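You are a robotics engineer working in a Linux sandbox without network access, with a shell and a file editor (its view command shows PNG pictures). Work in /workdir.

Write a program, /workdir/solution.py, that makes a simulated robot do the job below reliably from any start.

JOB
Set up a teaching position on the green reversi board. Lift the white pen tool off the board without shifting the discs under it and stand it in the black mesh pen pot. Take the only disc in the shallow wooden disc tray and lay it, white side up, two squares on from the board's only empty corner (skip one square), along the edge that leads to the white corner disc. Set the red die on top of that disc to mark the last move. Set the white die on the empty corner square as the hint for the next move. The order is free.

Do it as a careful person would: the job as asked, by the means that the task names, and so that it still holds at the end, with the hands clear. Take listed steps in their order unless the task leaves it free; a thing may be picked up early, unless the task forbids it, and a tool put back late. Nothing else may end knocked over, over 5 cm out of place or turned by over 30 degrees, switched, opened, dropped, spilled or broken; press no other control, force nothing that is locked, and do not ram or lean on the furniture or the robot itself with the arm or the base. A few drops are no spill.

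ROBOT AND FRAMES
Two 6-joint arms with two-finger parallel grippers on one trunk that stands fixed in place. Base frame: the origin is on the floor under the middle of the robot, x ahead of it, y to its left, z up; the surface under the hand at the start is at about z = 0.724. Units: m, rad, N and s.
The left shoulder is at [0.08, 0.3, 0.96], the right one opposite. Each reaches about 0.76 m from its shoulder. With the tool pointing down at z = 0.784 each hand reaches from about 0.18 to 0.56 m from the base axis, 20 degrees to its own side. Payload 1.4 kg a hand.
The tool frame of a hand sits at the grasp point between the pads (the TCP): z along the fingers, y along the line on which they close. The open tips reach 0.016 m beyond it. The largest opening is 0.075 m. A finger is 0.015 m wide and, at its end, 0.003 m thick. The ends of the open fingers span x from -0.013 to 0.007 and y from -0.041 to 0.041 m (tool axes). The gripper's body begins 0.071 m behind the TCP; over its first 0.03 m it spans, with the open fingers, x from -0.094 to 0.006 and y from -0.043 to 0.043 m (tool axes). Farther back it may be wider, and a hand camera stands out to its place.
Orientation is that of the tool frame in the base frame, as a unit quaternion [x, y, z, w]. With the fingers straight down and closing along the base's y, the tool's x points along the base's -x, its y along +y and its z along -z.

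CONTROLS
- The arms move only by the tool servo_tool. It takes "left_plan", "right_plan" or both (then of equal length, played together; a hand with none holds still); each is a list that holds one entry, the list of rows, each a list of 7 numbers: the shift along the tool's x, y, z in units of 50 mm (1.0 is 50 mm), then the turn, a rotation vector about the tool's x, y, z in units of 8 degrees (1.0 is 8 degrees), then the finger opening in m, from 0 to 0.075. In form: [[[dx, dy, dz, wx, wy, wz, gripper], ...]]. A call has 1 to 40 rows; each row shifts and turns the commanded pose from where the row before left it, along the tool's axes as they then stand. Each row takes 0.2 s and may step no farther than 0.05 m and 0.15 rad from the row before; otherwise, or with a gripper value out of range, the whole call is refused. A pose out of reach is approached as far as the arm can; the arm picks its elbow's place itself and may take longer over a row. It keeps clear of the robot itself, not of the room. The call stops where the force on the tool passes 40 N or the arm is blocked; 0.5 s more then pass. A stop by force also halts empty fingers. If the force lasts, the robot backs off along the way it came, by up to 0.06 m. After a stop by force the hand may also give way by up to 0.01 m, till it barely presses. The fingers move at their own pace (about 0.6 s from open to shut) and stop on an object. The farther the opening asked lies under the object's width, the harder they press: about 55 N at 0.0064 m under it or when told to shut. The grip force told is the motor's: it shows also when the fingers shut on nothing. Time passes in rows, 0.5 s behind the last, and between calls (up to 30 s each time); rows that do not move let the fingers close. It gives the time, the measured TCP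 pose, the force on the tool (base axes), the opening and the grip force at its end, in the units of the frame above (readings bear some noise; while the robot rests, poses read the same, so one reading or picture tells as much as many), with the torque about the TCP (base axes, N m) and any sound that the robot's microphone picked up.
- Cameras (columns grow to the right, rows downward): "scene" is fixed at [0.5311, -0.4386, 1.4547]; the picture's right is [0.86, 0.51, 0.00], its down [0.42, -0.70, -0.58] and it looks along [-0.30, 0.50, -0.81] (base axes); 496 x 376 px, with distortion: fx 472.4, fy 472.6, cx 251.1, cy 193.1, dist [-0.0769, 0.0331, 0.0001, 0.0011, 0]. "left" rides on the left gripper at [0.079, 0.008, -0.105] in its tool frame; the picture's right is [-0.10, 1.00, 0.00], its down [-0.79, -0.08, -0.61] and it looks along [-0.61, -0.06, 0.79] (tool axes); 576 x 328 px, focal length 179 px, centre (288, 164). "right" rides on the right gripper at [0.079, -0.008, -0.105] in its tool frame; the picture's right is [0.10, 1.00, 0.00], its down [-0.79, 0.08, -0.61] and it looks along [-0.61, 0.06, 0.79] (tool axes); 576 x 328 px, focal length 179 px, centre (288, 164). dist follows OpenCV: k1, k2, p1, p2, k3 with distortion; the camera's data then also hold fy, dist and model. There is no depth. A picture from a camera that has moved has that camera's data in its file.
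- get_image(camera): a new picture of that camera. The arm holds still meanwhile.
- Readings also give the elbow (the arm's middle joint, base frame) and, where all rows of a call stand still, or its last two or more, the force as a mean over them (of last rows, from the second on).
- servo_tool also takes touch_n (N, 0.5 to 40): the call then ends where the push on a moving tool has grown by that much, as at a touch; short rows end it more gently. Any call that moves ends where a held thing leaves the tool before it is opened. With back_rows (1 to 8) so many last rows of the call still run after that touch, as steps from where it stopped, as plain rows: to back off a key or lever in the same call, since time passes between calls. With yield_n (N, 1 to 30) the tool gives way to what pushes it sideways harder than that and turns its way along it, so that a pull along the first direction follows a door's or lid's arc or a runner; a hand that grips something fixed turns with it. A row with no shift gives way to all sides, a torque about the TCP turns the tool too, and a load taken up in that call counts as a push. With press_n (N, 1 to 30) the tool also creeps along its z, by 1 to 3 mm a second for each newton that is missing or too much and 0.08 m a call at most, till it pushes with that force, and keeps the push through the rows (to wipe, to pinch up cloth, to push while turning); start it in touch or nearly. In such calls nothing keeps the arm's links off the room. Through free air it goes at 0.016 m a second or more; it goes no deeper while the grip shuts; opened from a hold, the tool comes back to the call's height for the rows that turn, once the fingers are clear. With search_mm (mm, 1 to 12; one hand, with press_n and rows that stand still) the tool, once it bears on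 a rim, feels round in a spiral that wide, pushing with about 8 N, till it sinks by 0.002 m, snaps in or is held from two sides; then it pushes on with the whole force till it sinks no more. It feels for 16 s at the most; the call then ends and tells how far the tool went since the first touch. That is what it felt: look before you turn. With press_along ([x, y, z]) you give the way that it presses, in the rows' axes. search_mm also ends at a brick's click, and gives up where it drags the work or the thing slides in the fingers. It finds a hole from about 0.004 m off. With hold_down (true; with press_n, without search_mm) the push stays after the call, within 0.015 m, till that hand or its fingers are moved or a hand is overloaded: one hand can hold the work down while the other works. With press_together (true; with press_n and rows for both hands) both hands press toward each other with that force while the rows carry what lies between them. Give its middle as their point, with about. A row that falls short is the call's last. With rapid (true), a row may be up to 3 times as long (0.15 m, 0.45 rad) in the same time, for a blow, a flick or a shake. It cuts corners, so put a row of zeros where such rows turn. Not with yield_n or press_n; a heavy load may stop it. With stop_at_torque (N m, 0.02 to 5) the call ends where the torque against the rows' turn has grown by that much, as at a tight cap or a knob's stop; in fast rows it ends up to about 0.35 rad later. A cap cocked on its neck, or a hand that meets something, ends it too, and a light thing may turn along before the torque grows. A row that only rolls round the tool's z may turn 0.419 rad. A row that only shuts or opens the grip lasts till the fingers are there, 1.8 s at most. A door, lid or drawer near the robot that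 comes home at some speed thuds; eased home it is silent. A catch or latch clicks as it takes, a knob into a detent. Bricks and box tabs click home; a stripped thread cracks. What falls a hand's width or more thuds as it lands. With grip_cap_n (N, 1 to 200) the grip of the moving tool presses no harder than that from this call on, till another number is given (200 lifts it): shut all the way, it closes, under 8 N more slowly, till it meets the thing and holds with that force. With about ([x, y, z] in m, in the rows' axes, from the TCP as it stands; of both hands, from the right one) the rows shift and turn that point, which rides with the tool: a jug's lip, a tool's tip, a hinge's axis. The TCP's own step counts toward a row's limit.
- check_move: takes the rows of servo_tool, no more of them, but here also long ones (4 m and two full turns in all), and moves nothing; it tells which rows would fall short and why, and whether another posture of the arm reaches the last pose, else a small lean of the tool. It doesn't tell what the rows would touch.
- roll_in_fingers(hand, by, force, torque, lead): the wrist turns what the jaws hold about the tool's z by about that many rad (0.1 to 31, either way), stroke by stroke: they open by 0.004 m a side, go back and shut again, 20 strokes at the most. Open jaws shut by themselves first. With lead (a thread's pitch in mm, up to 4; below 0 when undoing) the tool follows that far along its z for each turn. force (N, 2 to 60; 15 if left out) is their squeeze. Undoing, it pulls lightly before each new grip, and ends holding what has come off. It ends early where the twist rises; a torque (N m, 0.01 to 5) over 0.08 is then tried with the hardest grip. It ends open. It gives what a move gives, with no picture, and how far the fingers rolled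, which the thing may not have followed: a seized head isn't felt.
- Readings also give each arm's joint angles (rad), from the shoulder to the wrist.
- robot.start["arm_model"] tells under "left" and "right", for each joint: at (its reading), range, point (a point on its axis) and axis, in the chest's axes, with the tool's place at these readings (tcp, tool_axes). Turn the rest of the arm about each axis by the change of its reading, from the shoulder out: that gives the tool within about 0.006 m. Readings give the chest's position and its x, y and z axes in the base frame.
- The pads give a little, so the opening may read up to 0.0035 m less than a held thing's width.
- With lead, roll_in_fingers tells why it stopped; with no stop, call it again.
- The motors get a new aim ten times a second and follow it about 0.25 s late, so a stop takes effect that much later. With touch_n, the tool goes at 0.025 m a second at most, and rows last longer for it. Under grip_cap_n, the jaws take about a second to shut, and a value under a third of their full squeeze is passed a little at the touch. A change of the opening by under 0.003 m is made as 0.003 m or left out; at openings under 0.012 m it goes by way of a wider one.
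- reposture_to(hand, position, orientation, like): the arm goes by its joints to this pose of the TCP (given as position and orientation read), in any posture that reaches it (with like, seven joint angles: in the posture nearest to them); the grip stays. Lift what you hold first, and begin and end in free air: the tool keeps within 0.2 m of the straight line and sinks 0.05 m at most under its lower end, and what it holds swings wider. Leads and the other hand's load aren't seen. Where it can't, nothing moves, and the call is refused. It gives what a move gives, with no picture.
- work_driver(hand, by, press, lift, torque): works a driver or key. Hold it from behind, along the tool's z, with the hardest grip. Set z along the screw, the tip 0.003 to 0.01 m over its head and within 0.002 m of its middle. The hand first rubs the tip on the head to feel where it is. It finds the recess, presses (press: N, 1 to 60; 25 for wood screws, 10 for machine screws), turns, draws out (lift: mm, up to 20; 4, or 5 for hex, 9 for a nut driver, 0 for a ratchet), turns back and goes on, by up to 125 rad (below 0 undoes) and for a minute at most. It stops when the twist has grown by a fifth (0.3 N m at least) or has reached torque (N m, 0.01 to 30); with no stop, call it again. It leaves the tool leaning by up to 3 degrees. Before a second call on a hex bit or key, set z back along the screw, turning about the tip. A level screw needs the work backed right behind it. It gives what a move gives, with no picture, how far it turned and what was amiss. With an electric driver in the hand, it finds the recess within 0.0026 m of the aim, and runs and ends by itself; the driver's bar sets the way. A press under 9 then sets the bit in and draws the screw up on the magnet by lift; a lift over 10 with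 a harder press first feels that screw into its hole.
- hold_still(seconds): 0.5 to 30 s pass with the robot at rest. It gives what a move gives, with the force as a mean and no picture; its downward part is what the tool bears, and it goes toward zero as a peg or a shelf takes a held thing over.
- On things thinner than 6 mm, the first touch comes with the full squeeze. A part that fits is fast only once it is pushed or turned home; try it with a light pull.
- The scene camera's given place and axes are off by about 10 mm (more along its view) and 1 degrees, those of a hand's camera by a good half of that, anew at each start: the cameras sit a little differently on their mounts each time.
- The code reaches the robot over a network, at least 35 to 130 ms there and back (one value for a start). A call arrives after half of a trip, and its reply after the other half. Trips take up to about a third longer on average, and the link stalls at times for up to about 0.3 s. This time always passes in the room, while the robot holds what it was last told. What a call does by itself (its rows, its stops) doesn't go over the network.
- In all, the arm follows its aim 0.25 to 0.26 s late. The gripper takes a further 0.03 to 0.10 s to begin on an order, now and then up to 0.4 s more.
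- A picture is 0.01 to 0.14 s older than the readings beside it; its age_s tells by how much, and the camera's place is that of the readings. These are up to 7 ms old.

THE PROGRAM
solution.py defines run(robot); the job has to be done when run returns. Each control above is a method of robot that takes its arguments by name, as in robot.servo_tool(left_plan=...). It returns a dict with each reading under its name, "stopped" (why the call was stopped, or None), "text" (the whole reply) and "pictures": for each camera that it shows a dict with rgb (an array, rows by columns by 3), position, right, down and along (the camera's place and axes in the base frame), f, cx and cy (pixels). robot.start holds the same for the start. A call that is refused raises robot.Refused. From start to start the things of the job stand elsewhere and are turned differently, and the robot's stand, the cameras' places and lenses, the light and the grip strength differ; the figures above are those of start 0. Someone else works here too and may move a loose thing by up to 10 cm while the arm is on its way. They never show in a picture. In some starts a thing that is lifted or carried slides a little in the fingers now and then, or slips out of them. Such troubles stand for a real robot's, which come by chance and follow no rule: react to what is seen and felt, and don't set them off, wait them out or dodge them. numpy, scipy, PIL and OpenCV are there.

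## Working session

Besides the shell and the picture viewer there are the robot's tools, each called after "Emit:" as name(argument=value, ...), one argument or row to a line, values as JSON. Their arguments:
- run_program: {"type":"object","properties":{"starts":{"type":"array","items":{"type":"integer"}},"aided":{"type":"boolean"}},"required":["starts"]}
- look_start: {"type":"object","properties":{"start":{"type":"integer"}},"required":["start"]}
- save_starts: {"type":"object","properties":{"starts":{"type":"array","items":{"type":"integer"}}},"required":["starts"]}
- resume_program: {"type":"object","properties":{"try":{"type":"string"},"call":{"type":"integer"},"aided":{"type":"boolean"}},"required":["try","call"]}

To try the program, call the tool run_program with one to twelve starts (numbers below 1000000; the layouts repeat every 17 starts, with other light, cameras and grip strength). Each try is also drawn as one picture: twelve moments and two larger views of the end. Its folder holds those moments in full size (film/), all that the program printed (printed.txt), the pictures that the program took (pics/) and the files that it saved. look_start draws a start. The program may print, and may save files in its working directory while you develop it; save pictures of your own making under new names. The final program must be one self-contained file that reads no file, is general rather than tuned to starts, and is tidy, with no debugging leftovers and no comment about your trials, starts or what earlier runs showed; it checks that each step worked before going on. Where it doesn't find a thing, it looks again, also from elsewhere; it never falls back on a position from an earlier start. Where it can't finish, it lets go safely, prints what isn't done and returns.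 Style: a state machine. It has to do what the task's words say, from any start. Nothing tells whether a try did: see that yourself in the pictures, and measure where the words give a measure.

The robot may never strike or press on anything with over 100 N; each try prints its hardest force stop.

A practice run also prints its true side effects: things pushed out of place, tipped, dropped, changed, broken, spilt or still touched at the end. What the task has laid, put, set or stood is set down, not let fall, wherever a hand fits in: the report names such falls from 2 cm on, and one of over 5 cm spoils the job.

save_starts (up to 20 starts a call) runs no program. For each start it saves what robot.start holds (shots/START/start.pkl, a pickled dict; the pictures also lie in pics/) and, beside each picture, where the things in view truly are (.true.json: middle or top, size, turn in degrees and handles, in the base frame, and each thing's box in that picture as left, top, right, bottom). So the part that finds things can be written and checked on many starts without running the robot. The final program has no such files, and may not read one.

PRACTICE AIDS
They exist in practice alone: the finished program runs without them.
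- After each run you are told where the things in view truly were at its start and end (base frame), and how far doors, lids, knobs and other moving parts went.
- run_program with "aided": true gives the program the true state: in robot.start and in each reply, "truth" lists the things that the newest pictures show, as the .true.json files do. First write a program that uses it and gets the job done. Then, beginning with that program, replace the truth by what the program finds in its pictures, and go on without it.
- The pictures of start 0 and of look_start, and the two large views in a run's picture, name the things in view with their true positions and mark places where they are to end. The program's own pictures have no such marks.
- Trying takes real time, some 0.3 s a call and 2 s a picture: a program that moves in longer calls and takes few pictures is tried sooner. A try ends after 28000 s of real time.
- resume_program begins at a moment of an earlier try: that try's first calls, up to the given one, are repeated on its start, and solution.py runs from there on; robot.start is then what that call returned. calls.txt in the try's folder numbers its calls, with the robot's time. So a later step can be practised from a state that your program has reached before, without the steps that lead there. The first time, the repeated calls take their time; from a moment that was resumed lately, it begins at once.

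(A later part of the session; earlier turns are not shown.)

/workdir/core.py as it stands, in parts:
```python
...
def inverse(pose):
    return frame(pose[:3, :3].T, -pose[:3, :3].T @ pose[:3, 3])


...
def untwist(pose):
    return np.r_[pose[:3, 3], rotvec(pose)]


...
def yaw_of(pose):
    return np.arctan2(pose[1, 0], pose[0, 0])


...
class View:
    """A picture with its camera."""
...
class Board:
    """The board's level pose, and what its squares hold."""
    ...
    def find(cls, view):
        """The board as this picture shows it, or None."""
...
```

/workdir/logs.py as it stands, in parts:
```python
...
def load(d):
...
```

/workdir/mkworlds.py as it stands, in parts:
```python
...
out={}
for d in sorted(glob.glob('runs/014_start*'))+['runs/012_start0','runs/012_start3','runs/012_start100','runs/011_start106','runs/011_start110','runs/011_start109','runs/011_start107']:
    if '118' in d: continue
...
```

```bash
cd /workdir; cat src/d_arm.py src/e_rig.py src/f_things.py
```

```text
# ---------------------------------------------------------------- arms

# A finger's sections: z, x of its back and front edge, thickness.
FINGER = [(0.016, -0.0027, 0.0065, 0.0021), (0.004, -0.011, 0.007, 0.0038), (-0.006, -0.019, 0.007, 0.0057),
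          (-0.014, -0.026, 0.007, 0.007), (-0.053, -0.05, 0.007, 0.024), (-0.071, -0.06, 0.007, 0.024)]
HAND_BODY = lattice(np.linspace(-0.094, 0.006, 6), np.linspace(-0.048, 0.048, 5), [-0.068, -0.101])
WRIST = np.vstack([circle(0.045, z, 10) for z in (-0.13, -0.16, -0.2)]) - [0.044, 0, 0]
HAND_CAMERA = lattice([0.03, 0.06, 0.1], [-0.025, 0, 0.025], [-0.13, -0.09])
PINCH = np.array([0.0, 0.0, 0.012])
WIDE_OPEN = 0.075


def finger(side, opening):
    """The corners of a finger's sections in the tool frame."""
    return np.array([[(x, side * (opening / 2 + y), z) for x in (back, front) for y in (0, thickness)]
                     for z, back, front, thickness in FINGER])


def hand_points(opening):
    corners = np.concatenate([finger(side, opening) for side in (-1, 1)], 1)
    edges = np.linspace(corners[:-1], corners[1:], 3, endpoint=False).reshape(-1, 3)
    return np.vstack([edges, HAND_BODY, WRIST, HAND_CAMERA])


class Arm:
    """Kinematics of one arm and a Kalman filter for how it departs from its readings."""

    JOINTS = [0, 1, 3, 4, 5, 6]
    MOUNT, OFFSET, FLEX, BASE, REST = slice(0, 6), slice(6, 12), slice(12, 18), slice(18, 24), slice(24, 30)
    LINK_WEIGHTS = np.array([14.4, 9.6, 4.6, 3.9, 6.9])
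    PLAY = np.array([0.003, 0.0006, 0.0003, 0.0004, 0.0013, 0.0006])
    FRICTION = np.array([0.003, 0.012, 0.004, 0.003, 0.004, 0.004])
    REST_SPREAD = np.array([0.0006] * 3 + [0.002] * 3)

    def __init__(self, name, start):
        self.name = name
        model, chest = start["arm_model"][name], np.array(start["chest position"])
        self.home = np.array(model["at"])[self.JOINTS]
        self.limits = np.array(model["range"])[self.JOINTS]
        self.points = np.array(model["point"])[self.JOINTS] + chest
        self.axes = np.array(model["axis"])[self.JOINTS]
        self.axes /= np.linalg.norm(self.axes, axis=1)[:, None]
        self.tool = frame(Rotation.from_matrix(np.array(model["tool_axes"]).T).as_matrix(), model["tcp"] + chest)
        self.error = np.zeros(30)
        self.error[self.FLEX] = [0, 0.001, 0.0004, 0.008, 0.016, 0]
        self.error[self.BASE] = [0, 0, 0, 0, -0.02, 0]
        self.cover = np.diag(np.r_[0.005, 0.005, 0.011, [0.009] * 3, 0.005, 0.01, 0.01, 0.06, 0.05, 0.05,
                                   0, 0.0005, 0.0007, 0.004, 0.008, 0,
                                   [0.022] * 3, 0.005, 0.006, 0.02, self.REST_SPREAD] ** 2)
        self.joints, self.slack, self.sense = self.home.copy(), np.zeros(6), np.zeros(6)
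        self.read(start)
        self.mount = inverse(self.reading) @ camera_pose(start["pictures"][name])
        self.command = self.reading.copy()
        self.grip, self.sag, self.pressing = min(self.opening, WIDE_OPEN), np.zeros(6), False

    def read(self, reply):
        joints = np.array(reply[self.name + "_joint angles"])[self.JOINTS]
        moved = joints - self.joints
        self.slack = np.clip(self.slack - np.where(abs(moved) > 0.0015, moved, 0), -self.PLAY, self.PLAY)
        keep = np.ones(30)
        keep[self.REST] = np.exp(-np.linalg.norm(moved) / 0.4)
        self.error *= keep
        self.cover *= np.outer(keep, keep)
        self.cover[self.REST, self.REST] += np.diag(self.REST_SPREAD ** 2 * (1 - keep[self.REST] ** 2))
        self.joints = joints
        self.reading = frame(Rotation.from_quat(reply[self.name + "_orientation"]).as_matrix(),
                             reply[self.name + "_position"])
        self.opening = reply[self.name + "_opening"]
        self.force = np.array(reply[self.name + "_wrist_force"])

    def chain(self, joints):
        """The tool's pose and the joints' points and axes."""
        turn, shift, points, axes = np.eye(3), np.zeros(3), [], []
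        for point, axis, angle in zip(self.points, self.axes, joints - self.home):
            points.append(turn @ point + shift)
            axes.append(turn @ axis)
            turn = turn @ rotation(axis * angle)
            shift = points[-1] - turn @ point
        return frame(turn, shift) @ self.tool, np.array(points), np.array(axes)

    def solve(self, pose, seed=None, margin=0.06):
        """Joint angles that read as this pose, or None."""
        joints = np.array(self.home if seed is None else seed)
        scale = np.array([1, 1, 1, 0.2, 0.2, 0.2])
        for _ in range(30):
            tool, points, axes = self.chain(joints)
            miss = np.r_[pose[:3, 3] - tool[:3, 3], rotvec(pose @ inverse(tool))] * scale
            if np.linalg.norm(miss) < 3e-4:
                return joints
            rates = np.c_[np.cross(axes, tool[:3, 3] - points), axes] * scale
            step = np.linalg.solve(rates @ rates.T + 1e-4 * np.eye(6), rates @ miss)
            moved = np.clip(joints + step * min(1, 0.5 / abs(step).max()),
                            self.limits[:, 0] + margin, self.limits[:, 1] - margin)
            if abs(moved - joints).max() < 2e-4:
                break
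            joints = moved
        return None

    def departure(self, joints, error):
        """The true tool frame in the tool frame that is read."""
        tool, points, axes = self.chain(joints)
        middles = np.r_[(points[1:5] + points[2:]) / 2, [transform(tool, [-0.04, 0, -0.09])]]
        carried = np.triu(np.ones((6, 5)), -1) * self.LINK_WEIGHTS
        lever = carried @ middles - carried.sum(1)[:, None] * points
        torque = axes[:, 1] * lever[:, 0] - axes[:, 0] * lever[:, 1]
        bent = self.chain(joints + error[self.OFFSET] + error[self.FLEX] * torque + self.slack)[0]
        foot = frame(np.eye(3), self.points[0])
        return inverse(tool) @ foot @ twist(error[self.BASE]) @ inverse(foot) @ bent @ twist(error[self.REST])

    @property
    def pose(self):
        return self.reading @ self.departure(self.joints, self.error)

    def lens(self, error=None):
        """The hand camera's true pose in the tool frame."""
        return self.mount @ twist((self.error if error is None else error)[self.MOUNT])

    def camera(self, given, error=None):
        error = self.error if error is None else error
        return given @ inverse(self.mount) @ self.departure(self.joints, error) @ self.lens(error)

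    def camera_cover(self, given):
        seen = inverse(self.camera(given))
        rates = jacobian(lambda d: untwist(seen @ self.camera(given, self.error + d)), len(self.error))[1]
        return rates @ self.cover @ rates.T

    def learn(self, residual, noise, gate):
        """Filter step on residual(error) = 0; an outlier is left out."""
        error = self.error.copy()
        for _ in range(2):
            miss, rates = jacobian(lambda d: residual(error + d), len(error))
            miss = miss + rates @ (self.error - error)
            weight = np.linalg.inv(rates @ self.cover @ rates.T + noise)
            gain = self.cover @ rates.T @ weight
            error = self.error - gain @ miss
        if miss @ weight @ miss > gate:
            return False
        self.error, self.cover = error, self.cover - gain @ rates @ self.cover
        return True

    def learn_camera(self, given, seen, information):
        noise = 1.5 * np.linalg.inv(information) + np.diag([0.0002] * 3 + [0.0007] * 3) ** 2
        return self.learn(lambda error: untwist(inverse(seen) @ self.camera(given, error)), noise, 60)

    def reading_for(self, pose, seed=None, margin=0.06):
        """The reading at which the tool truly has this pose and its joint angles, or None."""
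        joints = self.joints if seed is None else seed
        for _ in range(2):
            reading = pose @ inverse(self.departure(joints, self.error))
            joints = self.solve(reading, joints, margin)
            if joints is None:
                return None
        return reading, joints

    def bearing(self, point):
        return np.arctan2(point[1] - self.points[0, 1], point[0] - self.points[0, 0])

    def ease(self, pose):
        """How far the joints stay from their limits and the elbow from stretched; -1 if out of reach."""
        solved = self.reading_for(pose)
        if solved is None:
            return -1.0
        room = np.minimum(solved[1] - self.limits[:, 0], self.limits[:, 1] - solved[1])
        return min(room.min(), 2.9 - solved[1][2], 0.4 * (solved[1][2] - 0.5))

    def path(self, goals, step):
        """Readings and joint angles from here straight through these true poses, or None."""
        joints = self.solve(self.reading, self.joints, 0)
        path = [(self.reading, self.joints if joints is None else joints)]
        for goal in goals:
            first, last = path[-1], self.reading_for(goal, path[-1][1], 0.02)
            if last is None:
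                return None
            count = max(np.linalg.norm(last[0][:3, 3] - first[0][:3, 3]) / step,
                        np.linalg.norm(last[1] - first[1]) / 0.11)
            for share in np.linspace(0, 1, int(count) + 2)[1:-1]:
                joints = first[1] + share * (last[1] - first[1])
                swung = self.chain(joints)[0]
                straight = frame(swung[:3, :3], (first[0] + share * (last[0] - first[0]))[:3, 3])
                solved = self.solve(straight, joints, 0.02)
                path.append((swung, joints) if solved is None else (straight, solved))
            path.append(last)
        return path

    def drag(self, joints):
        """By how much friction makes the tool trail its command."""
        tool, points, axes = self.chain(joints)
        return self.FRICTION * self.sense @ np.c_[np.cross(axes, tool[:3, 3] - points), axes]

    def commands(self, path):
        """The commands that lead the soft arm along a path."""
        lag = np.r_[self.command[:3, 3] - self.reading[:3, 3], rotvec(self.command @ inverse(self.reading))]
        most = np.repeat([0.03, 0.1], 3)
        if not self.pressing:
            self.sag = np.clip(lag - self.drag(path[0][1]), -most, most)
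        for (_, before), (reading, joints) in zip(path, path[1:]):
            self.sense = np.clip(self.sense + (joints - before) / 0.004, -1, 1)
            lead = self.sag + self.drag(joints)
            yield frame(rotation(lead[3:]) @ reading[:3, :3], reading[:3, 3] + lead[:3])

    def rows(self, commands):
        rows = []
        for command in commands:
            step = inverse(self.command) @ command
            count = int(max(np.linalg.norm(step[:3, 3]) / 0.048, np.linalg.norm(rotvec(step)) / 0.14)) + 1
            turn = rotvec(step) / count
            rows += [[*(step[:3, 3] @ rotation(turn * k) / count / 0.05), *(turn / np.radians(8)), self.grip]
                     for k in range(count)]
            self.command = command
        return rows

    def solids(self):
        """The arm as convex sets of points."""
        pose, points = self.pose, self.chain(self.joints)[1]
        fingers = [finger(side, self.opening) for side in (-1, 1)]
        hand = [part.reshape(-1, 3) for sections in fingers for part in (sections[:4], sections[3:])]
        hand += [np.vstack([sections[-1] for sections in fingers] + [HAND_BODY]), WRIST, HAND_CAMERA]
        bulk = lattice(*[[-0.05, 0.05]] * 3)
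        return ([transform(pose, part) for part in hand]
                + [np.vstack([points[k] + bulk, points[k + 1] + bulk]) for k in range(5)])

    def find_fingertip(self, view, side):
        """How well a fingertip stands out in a picture, and where."""
        part = finger(side, self.opening)[:3]
        tip = view.project(part[0].mean(0), self.lens())
        window, field = (tip + lattice(range(-k, k + 1), range(-k, k + 1)) for k in (9, 25))
        wedge = blur(coverage(view.project(part.reshape(-1, 3), self.lens()), window, 1).reshape(19, 19), 0.7)
        match = cv2.matchTemplate(-sample(view.rgb[..., 1], field).reshape(51, 51), wedge, cv2.TM_CCOEFF_NORMED)
        fine = lattice(*[np.arange(0, 32, 0.125)] * 2)
        match = cv2.remap(match, np.float32(fine[:, ::-1].reshape(256, 256, 2)), None, cv2.INTER_CUBIC)
        return match.max(), tip + fine[match.argmax()] - 16

    def learn_fingertips(self, views):
        """Ties the camera to the open fingertips, once each was seen before a plain background."""
        scores, seen = zip(*[best(self.find_fingertip(view, side) for view in views) for side in (-1, 1)])
        tips = [finger(side, self.opening)[0].mean(0) for side in (-1, 1)]
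        return min(scores) > 1.02 - 0.009 * len(views) and self.learn(
            lambda error: (views[0].project(tips, self.lens(error)) - seen).ravel(), 0.3 ** 2 * np.eye(4), 40)


class Rig:
    """The robot: its two arms and its cameras."""

    def __init__(self, robot):
        self.robot = robot
        self.arms = {name: Arm(name, robot.start) for name in ("left", "right")}
        self.board = self.scene_pose = self.bare_table = None
        self.whites = {}

    def play(self, arm, rows, **options):
        for first in range(0, len(rows), 40):
            plan = [[[float(value) for value in row] for row in rows[first:first + 40]]]
            try:
                reply = self.robot.servo_tool(**{arm.name + "_plan": plan}, **options)
            except self.robot.Refused as refusal:
                arm.command = arm.reading.copy()
                raise Trouble(f"a move was refused ({refusal})") from None
            for each in self.arms.values():
                each.read(reply)
            if reply["stopped"] or "out of reach" in reply["text"]:
                arm.command = arm.reading.copy()
                raise Trouble(f"the {arm.name} arm stopped ({reply['stopped'] or 'out of reach'})")

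    def follow(self, arm, path):
        if path is None:
            raise Trouble(f"the {arm.name} arm can't reach")
        commands = list(arm.commands(path))
        self.play(arm, arm.rows(commands + 2 * commands[-1:]))
        if np.linalg.norm(arm.reading[:3, 3] - path[-1][0][:3, 3]) > 0.008:
            self.play(arm, arm.rows(3 * commands[-1:]))
        arm.pressing = arm.force[2] > 4 and arm.reading[2, 3] - path[-1][0][2, 3] > 0.001

    def move(self, arm, *goals, step=0.03):
        self.follow(arm, arm.path(goals, step))

    def settle(self, arm, goal, tolerance, tries=3):
        for _ in range(tries):
            if arm.pressing or np.linalg.norm(arm.pose[:3, 3] - goal[:3, 3]) < tolerance:
                break
            self.move(arm, goal, step=0.01)

    def set_grip(self, arm, opening):
        arm.grip = opening
        self.play(arm, arm.rows([arm.command] * 2), grip_cap_n=25)

    def look(self, camera):
        """A new picture; the board's grid in it corrects the camera's pose."""
        view = View(self.robot.get_image(camera=camera)["pictures"][camera])
        view.fitted = False
        if camera == "scene" and self.scene_pose is not None:
            view.pose, view.fitted = self.scene_pose, True
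        elif camera != "scene":
            arm = self.arms[camera]
            arm.reading = view.given @ inverse(arm.mount)
            view.pose = arm.camera(view.given)
            fit = self.board and self.board.match(view, arm.camera_cover(view.given))
            view.fitted = bool(fit) and arm.learn_camera(view.given, *fit)
            view.pose = arm.camera(view.given)
        view.hidden = view.silhouette([solid for arm in self.arms.values() for solid in arm.solids()], 2)
        if camera in self.whites:
            view.sort_colours(self.whites[camera], self.bare_table)
        return view


# ---------------------------------------------------------------- things

class Shape:
    """How a thing looks: its face shows its colour, its other parts may. Its frame lies on its underside.

    It is searched at these yaws, is easily mistaken for itself turned by the twins, and counts as
    found from that contrast with its surround on.
    """

    def __init__(self, colour, face, parts, contrast, yaws=(0,), twins=(0,)):
        self.colour, self.face, self.parts, self.contrast = colour, face, parts, contrast
        self.yaws, self.twins, self.points = np.radians(yaws), np.radians(twins), np.vstack(parts)
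        self.length, self.width, self.height = np.ptp(self.points, axis=0)


class Thing(Shape):
    """A thing to be moved: the fingertips' gap from its support, and how near its target it has to end."""

    def __init__(self, *looks, gap, tolerance=0.0):
        super().__init__(*looks)
        self.gap, self.tolerance = gap, tolerance


def lid(solid):
    return solid[solid[:, 2] == solid[:, 2].max()]


def walls(half, thickness, height):
    """The four walls of a flat box."""
    return [box(half * (1 - axis) + thickness / 2 * axis, height) + side * np.r_[(half - thickness / 2) * axis, 0]
            for axis in np.eye(2) for side in (-1, 1)]


DISC = np.vstack([circle(DISC_RADIUS, 0), circle(DISC_RADIUS, DISC_HEIGHT)])
CUBE = np.vstack([lattice(*np.outer(DIE / 2 - 0.0017 * (1 - axis), [-1, 1])) for axis in np.eye(3)]) + DIE / 2 * UP
PEN_BODY = lattice([-PEN_HALF, 0.029], [-PEN_WIDTH / 2, PEN_WIDTH / 2], [0, PEN_HEIGHT])
PEN_POINT = np.vstack([lattice([0.029, 0.046], [-PEN_WIDTH / 2, PEN_WIDTH / 2], [0, PEN_HEIGHT]),
                       lattice([PEN_HALF], [-0.002, 0.002], [0.0035, 0.0075])])
POT = np.vstack([circle(POT_FOOT_RADIUS, 0), circle(POT_RADIUS, POT_HEIGHT)])
TRAY = box(TRAY_HALF, TRAY_HEIGHT)
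BOTTLE = np.vstack([circle(BOTTLE_RADIUS, 0), circle(BOTTLE_RADIUS, BOTTLE_HEIGHT - 0.009), circle(0.01, BOTTLE_HEIGHT)])
THINGS = {
    "disc": Thing("white", lid(DISC), [DISC], 0.65, gap=0.0003, tolerance=0.005),
    "red die": Thing("red", CUBE, [CUBE], 0.4, (0, 30, 60), (0, 35), gap=0.0025, tolerance=0.008),
    "white die": Thing("white", lid(box([0.007, 0.007], DIE)), [CUBE], 0.58, (0, 30, 60), (0, 35), gap=0.0025, tolerance=0.008),
    "pen": Thing("white", lid(PEN_BODY), [PEN_BODY, PEN_POINT], 0.7, range(0, 180, 6), (0, 180), gap=0.003),
}
SHAPES = {
    "tray": Shape("amber", TRAY, [TRAY], 0.45, range(0, 180, 10)),
    "pot": Shape("black", circle(POT_FOOT_RADIUS, POT_FLOOR), [POT], 0.6),
    "bottle": Shape("white", circle(0.014, BOTTLE_HEIGHT - 0.003), [BOTTLE], 0.65),
    **{name: THINGS[name] for name in ("red die", "pen", "disc", "white die")},
}


def pencil_line(foot, top):
    """Points along a pencil that leans from one bearing on the pot's floor over another on its rim."""
    foot = POT_FLOOR * UP + (POT_FOOT_RADIUS - 0.004) * heading(foot)
    rim = POT_HEIGHT * UP + (POT_RADIUS - 0.006) * heading(top)
    return foot + np.linspace(0, PENCIL_LENGTH, 24)[:, None] * unit(rim - foot)
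```

```bash
cd /workdir; cat src/g1_room.py; cat dev.py; ls runs
```

```text
# ---------------------------------------------------------------- planning

class Room:
    """Height maps of what the hands have to keep clear of, and of what may overhang the table."""

    CELL, CORNER, SHAPE = 0.003, np.array([0.1, -0.6]), (440, 250)
    LEVELS = np.r_[np.arange(0, 0.05, 0.004), np.arange(0.05, 0.21, 0.01)]

    def __init__(self, table, solids, clutter, overhangs):
        height = np.zeros(self.SHAPE, np.float32)
        for solid in sorted(solids, key=lambda solid: solid[:, 2].max()):
            fill(height, (solid[:, :2] - self.CORNER) / self.CELL, solid[:, 2].max() - table)
        self.table, self.height, self.overhangs = table, np.maximum(height, clutter), overhangs

    def gaps(self):
        return np.stack([cv2.distanceTransform(np.uint8(self.height <= level + 0.001), cv2.DIST_L2, 5)
                         for level in self.LEVELS[:-1]], -1).clip(0, 100) * self.CELL

    def cells(self, points):
        cells = np.clip(np.round((points[:, :2] - self.CORNER) / self.CELL), 0, np.array(self.SHAPE[::-1]) - 1)
        return tuple(cells.astype(int).T[::-1])

    def hides(self, view, pixels, height):
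        """Whether something stands between the camera and what these pixels see at that height."""
        levels = self.LEVELS[self.table + self.LEVELS > height + 0.002]
        return np.any([self.height[self.cells(view.ground(pixels, self.table + level))] > level
                       for level in levels[self.table + levels < view.pose[2, 3]]], 0)

    def clearance(self, points, floor=0.0):
        """The points' distances from all that rises above the floor's height."""
        tops = self.table + self.LEVELS[1:]
        use = tops > floor + 0.0045
        return np.hypot(self.gaps[self.cells(points)][:, use], np.maximum(points[:, 2:] - tops[use], 0)).min(1)

    def freedom(self, pose, opening, floor):
        """A hand's clearance in multiples of what it should have; the fingertips need least."""
        local = hand_points(opening)
        points = transform(pose, local)
        above = np.where(local[:, 2] < -0.04, points[:, 2] - floor, 1)
        return (np.minimum(self.clearance(points, floor), above) / (0.0056 - 0.1 * local[:, 2])).min()

    def risk(self, pose, opening):
        """The share of a hand that lies where something may overhang."""
        points = transform(pose, hand_points(opening))
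        return np.mean(points[:, 2] < self.table + self.overhangs[self.cells(points)])


def tips_at(point, axes, opening):
    """The tool's pose with its fingertips round a point and their lowest corner level with it."""
    fingers = np.vstack([finger(side, opening)[:2] for side in (-1, 1)]).reshape(-1, 3)
    position = point - axes @ PINCH
    position[2] = point[2] - (fingers @ axes[2]).min()
    return frame(axes, position)


def rate(arm, room, pose, opening, floor, cost=0.0):
    """How good a pose is to work in; None if it can't be had."""
    freedom = room.freedom(pose, opening, floor)
    ease = arm.ease(pose) if freedom > 0.4 else -1
    if ease > 0.02:
        ease = min(ease, arm.ease(shifted(pose, HOVER * UP)))
    if ease < 0.02:
        return None
    turn = np.angle(np.exp(1j * (yaw_of(pose @ twist([0, 0, 0, 0, 0, np.pi])) - arm.bearing(pose[:3, 3]))))
    return -1 / min(freedom, 2.5) - 0.08 / min(ease, 0.4) - 0.05 * turn ** 2 - 8 * room.risk(pose, opening) - cost


def pinched(tool, pose, thing):
    """A thing's pose in the tool frame once the pads have centred it and laid themselves flat on it."""
    local = inverse(tool) @ pose
    middle, axis = thing.height / 2 * UP, local[:3, 2]
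    if thing is THINGS["pen"]:
        middle[0], axis = transform(inverse(local), PINCH)[0], local[:3, 0]
    axes = rotation(np.cross(axis, unit(axis * [1, 0, 1]))) @ local[:3, :3]
    return frame(axes, transform(local, middle) * [1, 0, 1] - axes @ middle)


def release_options(arm, room, target, thing, in_hand):
    ahead = -inverse(in_hand)[:3, 0]
    for turn in np.radians(np.arange(-100, 101, 20)):
        yaw = arm.bearing(target) + turn - np.arctan2(ahead[1], ahead[0])
        pose = upright(target, yaw) @ inverse(in_hand)
        yield rate(arm, room, pose, thing.width + 0.012, target[2]), pose


def plan_release(arm, world, name, in_hand):
    choice = best(release_options(arm, world.room(name), world.target(name), THINGS[name], in_hand))
    if choice is None:
        raise Trouble(f"the {name}'s place is out of reach")
    return choice[1]


def grasp_options(arms, world, name, pitches, turns, rolls=(0,), lifts=(0,)):
    """For each arm and pitch, the best grasp from which the thing can also be set down level."""
    thing, room, pose = THINGS[name], world.room(name), world.where[name]
    opening = thing.width + SPARE
    for arm, pitch in itertools.product(arms, np.radians(pitches)):
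        takes = []
        for turn, roll, lift in itertools.product(np.radians(turns), np.radians(rolls), lifts):
            axes = tool_axes(yaw_of(pose) + turn, pitch, roll)
            grasp = tips_at(pose[:3, 3] + (thing.gap + lift) * UP, axes, opening)
            cost = 2 * abs(roll) + 100 * lift + 0.6 * (name != "disc") * abs(np.sin(2 * turn))
            takes.append((rate(arm, room, grasp, opening, pose[2, 3] + lift, cost), grasp))
        take = best(takes)
        leave = take and best(release_options(arm, room, world.target(name), thing, pinched(take[1], pose, thing)))
        if leave:
            yield take[0] + leave[0] - 2 * (pitch - 0.3) ** 2, (arm, take[1])


def pen_grasp_options(arm, world):
    """Grasps just ahead of the pen's middle, with the hand's back toward its point."""
    room, pose, opening = world.room("pen"), world.where["pen"], PEN_WIDTH + SPARE
    for pitch, skew in itertools.product(np.radians([5, 12, 20, 28, -3]), np.radians([0, -15, 15])):
        axes = tool_axes(yaw_of(pose) + np.pi + skew, pitch)
        grasp = tips_at(transform(pose, [0.012, 0, THINGS["pen"].gap]), axes, opening)
        yield rate(arm, room, grasp, opening, pose[2, 3], abs(pitch - 0.08) + 8 * abs(skew)), (arm, grasp)


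def plan_grasp(arms, world, name):
    """The arm and the tool's pose that take a thing best, or None. Odd grasps are tried where plain ones are poor."""
    pitches, rolls = (6, 14, 20, 26, 32, 38), range(-24, 25, 8)
    if name == "pen":
        choice = best(pen_grasp_options(arms["right"], world))
    elif name == "disc":
        choice = best(grasp_options(arms.values(), world, name, pitches, range(0, 360, 20)))
    else:
        choice = best(grasp_options(arms.values(), world, name, pitches, range(0, 360, 90), rolls))
        if choice is None or choice[0] < -3.2:
            choice = best(grasp_options(arms.values(), world, name, (0, *pitches, 46), range(0, 360, 15), rolls,
                                        (0, DISC_HEIGHT)))
    return choice and choice[1]


def plan_slide(arms, world, name):
    """The arm, the pose of its shut fingers on top of a thing, and the shift that draws it into the open; or None."""
    room, pose = world.room(name), world.where[name]
    top = pose[:3, 3] + THINGS[name].height * UP
    shifts = circle(0.028, 0)
    shift = shifts[np.argmax(sum(room.clearance(pose[:3, 3] + share * shifts, pose[2, 3]) for share in (0.5, 1)))]
    options = []
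    for arm, turn, pitch in itertools.product(arms.values(), np.radians(range(-80, 81, 20)), (0.05, 0.25, 0.45)):
        touch = tips_at(top, tool_axes(arm.bearing(top) + turn, pitch), 0)
        ratings = [rate(arm, room, each, 0, top[2], pitch / 2) for each in (touch, shifted(touch, shift))]
        options.append((None if None in ratings else sum(ratings), (arm, touch, shift)))
    choice = best(options)
    return choice and choice[1]


def pen_upright(position, lean, spin):
    """The pen with its point down; lean is a rotation vector, position is its middle."""
    axes = rotation(lean) @ rotation(spin * UP) @ rotation([0, np.pi / 2, 0])
    return frame(axes, position - axes @ (PEN_HEIGHT / 2 * UP))


def plan_hand_over(giver, taker, world, in_hand):
    """The giver's pose with the pen's tail up, and the taker's pose in the pen's frame."""
    room, options = world.room("pen"), []
    grasps = []
    for quarter in range(4):
        axes = rotation([quarter * np.pi / 2, 0, 0]) @ rotation([0, np.pi / 2 - 0.4, 0])
        grasps.append(frame(axes, [0.02 - PEN_HALF, 0, PEN_HEIGHT / 2] - axes @ PINCH))
    for x, y, height, yaw, pitch in itertools.product((0.34, 0.42), (-0.03, 0.05), (0.13, 0.16), (0.8, 1.2, 1.57),
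                                                      (1.3, 1.55)):
        offer = frame(tool_axes(yaw, pitch), [x, y, world.board.table + height])
        clear = room.clearance(transform(offer, np.vstack([hand_points(0.05), transform(in_hand, PEN_POINT)]))).min()
        ease = giver.ease(offer) if clear > 0.02 else -1
        if ease < 0.05:
            continue
        for grasp in grasps:
            take = offer @ in_hand @ grasp
            gap = cdist(transform(offer, hand_points(0.05)), transform(take, hand_points(0.05))).min()
            both = min(ease, taker.ease(take), taker.ease(shifted(take, 0.06 * UP))) if gap > 0.02 else -1
            if both > 0.05:
                options.append((2 * min(both, 0.4) + 10 * min(gap, 0.04) - take[2, 2] - 2 * height, (offer, grasp)))
    if not options:
        raise Trouble("the hands can't meet")
    return best(options)[1]


def plan_stand(arm, world, in_hand, stands):
    """The pen's best pose among these (rating, foot, direction of its tail)."""
    room, options = world.room("pen"), []
    for (rating, foot, up), spin in itertools.product(stands, np.radians(np.arange(0, 360, 30))):
        pen = pen_upright(foot + PEN_HALF * up, np.arccos(up[2]) * unit(np.cross(UP, up)), spin)
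        tool = pen @ inverse(in_hand)
        freedom = room.freedom(tool, PEN_WIDTH + 0.03, world.board.table)
        ease = min(arm.ease(tool), arm.ease(shifted(tool, 0.13 * up))) if freedom > 0.4 else -1
        if ease > 0.05:
            options.append((rating - 1 / min(freedom, 2.5) + 2 * min(ease, 0.3), pen))
    if not options:
        raise Trouble("the pen can't be set down")
    return best(options)[1]


def stands_in_pot(world):
    """Stands on the pot's floor that are clear of the pencil and lean the way the pen will rest."""
    steps, stands = np.linspace(0, 1, 12)[:, None], []
    for foot, mouth in itertools.product(circle(0.019, POT_FLOOR, 16), circle(0.02, POT_HEIGHT, 16)):
        way = (mouth - foot) * [1, 1, 0]
        if not 0.012 < np.linalg.norm(way) < 0.032:
            continue
        rest = next(spot for spot in mouth + np.arange(0, 0.04, 0.001)[:, None] * unit(way)
                    if np.linalg.norm(spot[:2]) > POT_RADIUS - PEN_WIDTH / 2)
        swept = np.vstack([foot + steps * (top - foot) for top in (mouth, rest)])
        clearance = cdist(swept, world.pencil).min(initial=0.025)
        stands.append((100 * clearance, world.where["pot"][:3, 3] + foot, unit(mouth - foot)))
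    return sorted(stands, key=lambda stand: -stand[0])[:8]


def stands_on_table(world, near):
    """Stands on the freest spots of the table near a point; the flatter, the better."""
    spots = lattice(*[np.arange(-0.2, 0.21, 0.04)] * 2, [0]) + [near[0], near[1], world.board.table]
    spots = spots[spots[:, 0] > world.board.solid()[:, 0].min() + 0.05]
    spots = spots[np.argsort(-world.room("pen").clearance(spots))[:4]]
    return [(5 * lean, spot, np.cos(lean) * UP + np.sin(lean) * heading(bearing))
            for spot in spots for lean in (0.7, 1.1) for bearing in np.radians(range(0, 360, 90))]



# ================= development wrapper =================
import pickle, time, sys, traceback
np.set_printoptions(precision=1, suppress=True, linewidth=220)
class Dev:
    def __init__(s): s.truth={}; s.views=[]; s.job=None; s.state=''; s.calls=0; s.dice=None; s.Bt=None; s.t=0; s.events=[]
    def note(s, reply):
        T=reply.get('truth')
        if not T: return
        s.raw=T; s.fresh=set()
        for t in T:
            if t['name']=='board square a eight': s.Bt=frame(np.eye(3),np.array(t['top'])+[3.5*SQUARE,-3.5*SQUARE,0])
        if s.Bt is None: return
        dice=[t for t in T if t['name']=='dice']
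        def put(n,t): s.truth[n]=t; s.fresh.add(n)
        if s.dice is None and len(dice)==2: s.dice=True; put('red die',dice[0]); put('white die',dice[1])
        elif len(dice)==2: put('red die',dice[0]); put('white die',dice[1])
        elif len(dice)==1 and s.dice:
            d=[np.linalg.norm(np.subtract(s.truth[n]['centre'],dice[0]['centre'])) for n in ('red die','white die')]
            n=('red die','white die')[int(np.argmin(d))]
            if min(d)>0.003 and s.job.name in ('red die','white die'): n=s.job.name
            put(n,dice[0])
        for t in T:
            n={'pen tool':'pen','pen pot':'pot','disc tray':'tray','hand gel cap':'gel','pencil':'pencil'}.get(t['name'])
            if n and 'centre' in t: put(n,t)
            if t['name']=='reversi disc':
                c=np.array(t['centre'])-s.Bt[:3,3]
                d=np.linalg.norm(Board.CELLS+[0,0,0.003]-c,axis=1); k=int(d.argmin())
                if k in [6, 7, 15, 22, 23, 31, 39, 48, 51, 52, 55, 59, 60, 62] or d[k]>0.012 or abs(c[2]-0.003)>0.002: put('disc',t)
    def W(s):
        return s.job.rig.board.pose@inverse(s.Bt)
    def poses(s):
        out={}
        if s.Bt is None or not s.job.rig.board: return out
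        for n,t in s.truth.items():
            z=t['foot_top_z'][0] if n!='gel' else 0.724
            out[n]=s.W()@upright([*t['centre'][:2],z],np.radians(t['yaw']) if n!='gel' else 0)
        return out
    def centres(s):
        return {n:transform(s.W(),t['centre']) for n,t in s.truth.items()} if s.Bt is not None and s.job.rig.board else {}
DEV=Dev()
class Proxy:
    def __init__(s,r): s.r=r; s.start=r.start; s.Refused=r.Refused
    def servo_tool(s,**k):
        r=s.r.servo_tool(**k); DEV.calls+=1; DEV.t=r['time']; DEV.reply=r
        extra=[l for l in r['text'].split('\n') if not l.startswith(('left_','right_','chest','time','left joints','right joints'))]
        if extra: print('   [%d] text'%DEV.calls,extra)
        return r
    def get_image(s,**k):
        r=s.r.get_image(**k); DEV.calls+=1; DEV.note(r); DEV.pic=r['pictures'][k['camera']]; return r
_look=Rig.look
def look(self,camera):
    v=_look(self,camera); j=DEV.job
    DEV.views.append(dict(call=DEV.calls,camera=camera,pic=DEV.pic,pose=v.pose,fitted=v.fitted,hidden=np.packbits(v.hidden),state=DEV.state,name=j.name,
        arm=j.arm and j.arm.name,in_hand=j.in_hand,tools={h:(a.pose,a.opening) for h,a in self.arms.items()},truth=DEV.poses(),centres=DEV.centres(),raw=dict(DEV.truth),fresh=set(getattr(DEV,'fresh',()))))
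    msg='   [%d] look %s fit %s'%(DEV.calls,camera,v.fitted)
    c=DEV.centres()
    if j.name in c and j.arm and DEV.state not in('survey',):
        msg+=' true in tool %s tilt %s'%(transform(inverse(j.arm.pose),c[j.name])*1e3,DEV.truth[j.name]['tilt'])
        if j.in_hand is not None: msg+=' held %s'%(transform(j.in_hand,[0,0,THINGS[j.name].points[:,2].max()/2])*1e3)
    print(msg); return v
Rig.look=look
_follow=Rig.follow
def follow(self,arm,path):
    _follow(self,arm,path)
    print('   [%d] t%.0f %s %d rows to'%(DEV.calls,DEV.t,arm.name,len(path)-1),arm.pose[:3,3]*1e3,'err',(arm.reading[:3,3]-path[-1][0][:3,3])*1e3,'F',arm.force,'open %.1f'%(arm.opening*1e3))
Rig.follow=follow
def _err(n):
    w=DEV.job.world; T=DEV.poses()
    if n not in w.where: return n+' ?'
    if n not in T: return n+' %s'%(w.where[n][:3,3]*1e3)
    return n+' e%s'%((w.where[n]-T[n])[:3,3]*1e3)
_rec=World.recognise
def rec(self,views,held):
    _rec(self,views,held)
    print('   [%d] recognise'%DEV.calls,len(views),' '.join(_err(n) for n in SHAPES),'end %.2f'%DEV.end,'off',[float(round(1e3*np.linalg.norm(self.where[n][:3,3]-self.target(n)),1)) for n in list(THINGS)[:3] if n in self.where and 'disc' in self.where])
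World.recognise=rec
_so=stands_out
def stands_out(views,colour,points):
    r=_so(views,colour,points)
    if colour=='white': DEV.end=r.max()
    return r
DEV.end=0
_fit=World.fit
def fit(self,name,views,guess,*a,**k):
    q,p=_fit(self,name,views,guess,*a,**k)
    if len(views)<3: print('   [%d] fit'%DEV.calls,name,'q %.2f'%q,'moved',untwist(inverse(guess)@p)[[0,1,5]]*[1e3,1e3,57.3])
    return q,p
World.fit=fit
def wrap(n):
    f=getattr(Job,n)
    def g(self,*a):
        DEV.state=n; print('==',n,self.name,'cpu %.0f'%time.process_time(),'call',DEV.calls); return f(self,*a)
    setattr(Job,n,g)
for n in STATES: wrap(n)
def run(robot):
    real=sys.stdout; sys.stdout=open('trace.txt','w')
    DEV.job=job=Job(Proxy(robot)); DEV.note(robot.start)
    try: job.run()
    except Exception: traceback.print_exc(file=sys.stdout)
    b=job.rig.board; sys.stdout.close(); sys.stdout=real
    print(''.join([l for l in open('trace.txt') if not l.startswith(('   [','=='))])[-900:])
    pickle.dump(dict(views=DEV.views,board=b and b.__dict__,arms={h:a.__dict__ for h,a in job.rig.arms.items()}),open('log.pkl','wb'))
002_start0
003_start0
003_start13
003_start14
003_start7
004_start2
005_start5
006_start1
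007_start0
008_start0
009_start1
009_start10
009_start13
009_start14
009_start3
009_start7
010_start14
011_start100
011_start101
011_start102
011_start103
011_start104
011_start105
011_start106
011_start107
011_start108
011_start109
011_start110
011_start115
012_start0
012_start100
012_start3
013_start200
013_start201
014_start111
014_start112
014_start113
014_start114
014_start116
014_start117
014_start118
014_start119
014_start120
014_start121
014_start122
014_start123
015_start110
015_start118
016_start110
016_start118
016_start124
016_start125
016_start126
016_start127
016_start128
016_start129
017_start110
```

```bash
cd /workdir; ls -la runs/017_start110 runs/016_start110 | head -40; cat runs/017_start110/printed.txt | tail -20; grep -v '^   \[' runs/017_start110/trace.txt | head -60; cat an45.py; cat logs.py; cat fake.py | head -50
```

```text
runs/016_start110:
total 43856
drwxr-xr-x  4 agent agent     4096 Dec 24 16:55 .
drwxr-xr-x 59 agent agent     4096 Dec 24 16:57 ..
-rw-r--r--  1 agent agent     5184 Jan  1  1970 calls.txt
drwxr-xr-x  2 agent agent     4096 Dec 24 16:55 film
-rw-r--r--  1 agent agent  1466560 Jan  1  1970 film.png
-rw-r--r--  1 agent agent 43301890 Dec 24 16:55 log.pkl
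drwxr-xr-x  2 agent agent     4096 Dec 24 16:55 pics
-rw-r--r--  1 agent agent      204 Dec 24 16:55 printed.txt
-rw-r--r--  1 agent agent    84613 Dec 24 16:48 solution.py
-rw-r--r--  1 agent agent    20447 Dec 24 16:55 trace.txt

runs/017_start110:
total 1452
drwxr-xr-x  4 agent agent    4096 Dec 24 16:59 .
drwxr-xr-x 59 agent agent    4096 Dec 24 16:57 ..
-rw-r--r--  1 agent agent    1875 Jan  1  1970 calls.txt
drwxr-xr-x  2 agent agent    4096 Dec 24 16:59 film
-rw-r--r--  1 agent agent 1455561 Jan  1  1970 film.png
drwxr-xr-x  2 agent agent    4096 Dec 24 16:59 pics
-rw-r--r--  1 agent agent     505 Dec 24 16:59 printed.txt
-rw-r--r--  1 agent agent     227 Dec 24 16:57 solution.py
{'left_position': [0.6512, 0.0854, 0.7912], 'left_orientation': [0.308, 0.866, 0.092, 0.382], 'left_wrist_force': [-6.4, 2.7, 6.6], 'left_mean force': [-6.46, 3.11, 6.62], 'left_moment': [-0.08, 0.09, -0.05], 'left_opening': 0.0322, 'left_grasp_force': 0.0, 'left_joint angles': [0.433, 1.117, 0.0, 1.059, 0.185, 1.806, -0.347], 'left_elbow': [0.294, 0.1922, 1.0761]}
[[-2.58309, 3.01942], [-1.53589, 2.05949], [0.0, 0.0], [0.03491, 3.05433], [-1.53589, 1.53589], [0.03491, 3.10669], [-2.05949, 2.05949]]
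from logs import *
for d in sorted(sum([glob.glob('runs/%s_start*'%r) for r in sys.argv[1:]],[])):
    try: L=pickle.load(open(d+'/log.pkl','rb'))
    except Exception: continue
    last={}
    for e in L['views']:
        for n,t in e['raw'].items():
            c=np.array(t['centre'])
            if n in last and np.linalg.norm(c-last[n][0])>0.006 and n!='pencil':
                held=(e['name']==n and (e['in_hand'] is not None)) or last[n][3]
                if not held: print(d,n,'call',last[n][2],e['call'],e['state'],e['name'],'from',last[n][0]*1e3,last[n][1],'to',c*1e3,t['yaw'],'tilt',t['tilt'],'d %.0f'%(np.linalg.norm(c-last[n][0])*1e3))
            if n in e['fresh'] or n not in last: last[n]=(c,t['yaw'],e['call'],e['name']==n and e['in_hand'] is not None)
from core import *
import pickle,glob,sys,time
np.set_printoptions(precision=1,suppress=True,linewidth=220)
def load(d):
    L=pickle.load(open(d+'/log.pkl','rb')); b=Board(L['board']['pose']); b.__dict__.update(L['board']); V=[]
    for e in L['views']:
        v=View(e['pic']); v.__dict__.update({k:x for k,x in e.items() if k not in('pic','hidden')})
        v.hidden=np.unpackbits(e['hidden']).reshape(v.size[::-1])>0; V.append(v)
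    b.votes,b.lights=[np.zeros(64)],[[] for _ in range(64)]
    cal=[v for v in V if v.state=='calibrate'][:13]
    for v in cal[:1]+[v for v in cal[1:] if v.fitted][:8]:
        if v.camera=='scene': v.pose=[u for u in V if u.camera=='scene'][-1].pose
        b.note(v)
    b.__dict__.pop('light',None)
    return V,b,L['arms']
def zoom(v,centre,half,scale,solids=(),lines=(),gamma=0.8,hidden=False):
    c=np.round(v.project(centre)).astype(int); img=v.rgb[...,::-1]
    img=(255*(img/255)**gamma).astype(np.uint8)
    if hidden: img=img.copy(); img[v.hidden,0]=200
    M=np.float32([[scale,0,(half-c[0])*scale],[0,scale,(half-c[1])*scale]])
    out=cv2.warpAffine(img,M,(int(2*half*scale),)*2,flags=cv2.INTER_CUBIC)
    for s,col in solids:
        p=(v.project(s)-c+half)*scale; h=cv2.convexHull(np.round(p*8).astype(np.int32)); cv2.polylines(out,[h],True,col,1,cv2.LINE_AA,3)
    for s,col in lines:
        p=(v.project(s)-c+half)*scale; cv2.polylines(out,[np.round(p*8).astype(np.int32)],False,col,1,cv2.LINE_AA,3)
    cv2.putText(out,'%d %s'%(v.call,v.camera),(3,14),0,0.5,(0,255,255),1); return out
def sheet(tiles,cols,f='v/m.png'):
    h=max(t.shape[0] for t in tiles); w=max(t.shape[1] for t in tiles); M=np.zeros((-(-len(tiles)//cols)*h,cols*w,3),np.uint8)
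    for k,t in enumerate(tiles): M[k//cols*h:k//cols*h+t.shape[0],k%cols*w:k%cols*w+t.shape[1]]=t
    cv2.imwrite(f,M)
def paint(V,b):
    W={c:b.white_in([v for v in V if v.camera==c and v.state=='calibrate' and v.fitted]) for c in('left','right')}
    W['scene']=b.white_in([v for v in V if v.camera=='scene' and v.fitted][:1])
    T=b.table_beside([v for v in V if v.camera=='scene' and v.fitted][0])
    for v in V:
        if v.camera in W: v.sort_colours(W[v.camera],T)
    return W
RUNS=['runs/009_start%d'%s for s in (1,3,7,10,14)]+sorted(glob.glob('runs/011_start*'))
# kinematic stand-in, to try the planners without the simulator
import pickle,json,sys,time
import solution as S
from solution import *
def setup(s):
    st=pickle.load(open(f'shots/{s}/start.pkl','rb'))
    class R: start=st; Refused=RuntimeError
    job=Job(R); DEV.__init__(); DEV.job=job
    v=View(st['pictures']['scene']); job.rig.board=b=Board.find(v); b.note(v)
    T=json.load(open(f'shots/{s}/pics/000_scene.true.json'))['things']
    for c in ('left','right'): T+= [t for t in json.load(open(f'shots/{s}/pics/000_{c}.true.json'))['things'] if t['name'] not in [u['name'] for u in T]]
    DEV.note({'truth':T}); b.pose=DEV.Bt; b.top=0.748; b.table=0.724
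    v4=View(pickle.load(open('shots/4/start.pkl','rb'))['pictures']['scene']); b4=Board.find(v4); b4.note(v4); b.votes=b4.votes
    a8=transform(b.pose,b.CELLS[7])
    for n,o,z,y in (('pot',(0.107,0.333),0.724,-90),('gel',(0.235,0.213),0.724,0),('tray',(0.017,0.193),0.724,-90),('disc',(0.017,0.193),0.7295,0),('pen',(0.046,-0.168),0.754,-90)):
        DEV.truth.setdefault(n,dict(centre=[a8[0]+o[0],a8[1]+o[1],0],foot_top_z=[z,0],yaw=y))
    b.targets=lambda:tuple(transform(b.pose,b.CELLS[[7,23]]))
    job.world=World(b); job.world.recognise([]); return job
def ypr(T): 
    z=T[:3,2]; y=T[:3,1]; return 'roll %.0f p%s yaw %.0f pitch %.0f'%(np.degrees(np.arcsin(y[2])),T[:3,3]*1e3,np.degrees(np.arctan2(y[1],y[0])-np.pi/2),np.degrees(np.arccos(-z[2])))
if __name__=='__main__':
  for s in map(int,sys.argv[1:]):
    job=setup(s); w=job.world; print('start',s)
    for n in [n for n in THINGS if n in w.where and n!='pen']:
        t0=time.time()
        try:
            arm,g=plan_grasp(job.rig.arms,w,n); H=pinched(g,w.where[n],THINGS[n]); print(' ',n,arm.name,ypr(g),'free %.2f'%w.room(n).freedom(g,THINGS[n].width+SPARE,w.where[n][2,3]),end=' -> ')
            if n=='pen':
                o,k=plan_hand_over(job.right,job.left,w,H); print(ypr(o),'|',ypr(o@H@k),end=' | ')
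                p=plan_insertion(job.left,w,inverse(k)); print(ypr(p@k),-p[:3,0]*100,end=''); w.where[n]=p
            else:
                r=plan_release(arm,w,n,H); print(ypr(r),'ease %.2f %.2f'%(arm.ease(g),arm.ease(r)),end=''); w.where[n]=r@H
        except Trouble as e: print(n,e,end='')
        print(' %.1fs'%(time.time()-t0))grep: runs/017_start110/trace.txt: No such file or directory
```

```bash
cd /workdir; cp -r src src_016; cat > an54.py <<'E'
from logs import *
import collections
res=collections.defaultdict(list)
for d in sorted(glob.glob('runs/016_start*')+glob.glob('runs/014_start*'))[:14]:
    L=pickle.load(open(d+'/log.pkl','rb')); bp=L['board']['pose']
    V=[e for e in L['views'] if e['state']=='survey'][:5]
    out=[]
    for k,e in enumerate(V):
        v=View(e['pic']); b=Board.find(v)
        if b is None: out.append('%s none'%e['camera']); continue
        rel=inverse(b.pose)@v.pose; true=inverse(bp)@e['pose']; err=untwist(inverse(true)@rel)
        out.append('%s %.0fmm (off %s)'%(e['camera'],np.linalg.norm(err[:3])*1e3,np.round((b.pose-bp)[:3,3]*1e3)))
    print(d[-8:],bp[:3,3]*1e3,'%.1f'%np.degrees(yaw_of(bp)),' | '.join(out[1:]))
E
time python3 an54.py
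```

```text
start111 [ 453.3 -190.4  745.4] -0.3 left 1mm (off [7. 1. 2.]) | left 1mm (off [ 9. -2. -1.]) | left 2mm (off [ 9. -6. -5.]) | right 1mm (off [42. 31. 15.])
start112 [ 529.6 -197.6  743. ] 0.0 left 2mm (off [-9.  7. -3.]) | left 1mm (off [-8.  2.  2.]) | left 3mm (off [-10.   1.   7.]) | right 1mm (off [-7. 23. -3.])
start113 [ 460.1 -200.7  749.2] 0.6 left 1mm (off [ -2.  12. -16.]) | left 1mm (off [  7.   8. -10.]) | left 2mm (off [ 8. -2. -5.]) | right 0mm (off [ 5.  3. -4.])
start114 [ 560.1 -179.1  740.3] 0.5 left 4mm (off [  7. -22.  22.]) | left 1mm (off [ -0. -18.   6.]) | left 5mm (off [ -2.  -8. -13.]) | right 0mm (off [ 6.  6. -6.])
start116 [ 525.2 -183.7  748.3] -0.1 left 3mm (off [-51.  -9. -24.]) | left 1mm (off [-34.   1. -24.]) | left 2mm (off [-25.  -4. -30.]) | right 0mm (off [ -9.  13. -10.])
start117 [ 532.7 -146.9  756.3] 0.6 left 2mm (off [-9. -1.  5.]) | left 0mm (off [-13.  -5.   5.]) | left 3mm (off [-18.  -8.   4.]) | right 0mm (off [-18. -17.  -1.])
start118 [ 547.4 -246.4  731.2] 0.6 
start119 [ 464.7 -153.7  743.5] 0.3 left 1mm (off [-27.  14.  -8.]) | left 1mm (off [-17.  21.  -8.]) | left 2mm (off [-11.  18. -15.]) | right 0mm (off [ -4. -15.  -3.])
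start120 [ 537.8 -188.1  760.1] 1.0 left 1mm (off [-50.  -8. -29.]) | left 2mm (off [-39.  -3. -26.]) | left 4mm (off [-35.  -9. -28.]) | right 0mm (off [-23. -28.   0.])
start121 [ 476.  -184.   751.1] -0.6 left 1mm (off [-11. -10. -11.]) | left 1mm (off [-10. -16.  -2.]) | left 2mm (off [-13. -22.   8.]) | right 0mm (off [ -8. -12.  14.])
start122 [ 551.9 -202.1  751.4] 0.1 left 4mm (off [-11.  16. -33.]) | left 1mm (off [ -0.  23. -33.]) | left 4mm (off [  4.  30. -31.]) | right 1mm (off [30. 50. -3.])
start123 [ 555.  -150.1  739.8] 0.0 left 2mm (off [28.  8. 36.]) | left 1mm (off [20.  5. 32.]) | left 4mm (off [14.  8. 28.]) | right 1mm (off [18.  3.  9.])
start110 [ 498.8 -206.7  736.4] -0.4 left 2mm (off [19.  9. 24.]) | left 1mm (off [13. 13. 16.]) | left 8mm (off [13. 20.  4.]) | right 0mm (off [18. -5. 15.])
start118 [ 547.4 -246.4  731.2] 0.6 left 2mm (off [-8. 21. 13.]) | left 1mm (off [-11.  13.  20.]) | left none | right 2mm (off [-31.  14.  14.])
real	0m22.070s
user	0m38.166s
sys	0m0.548s
```

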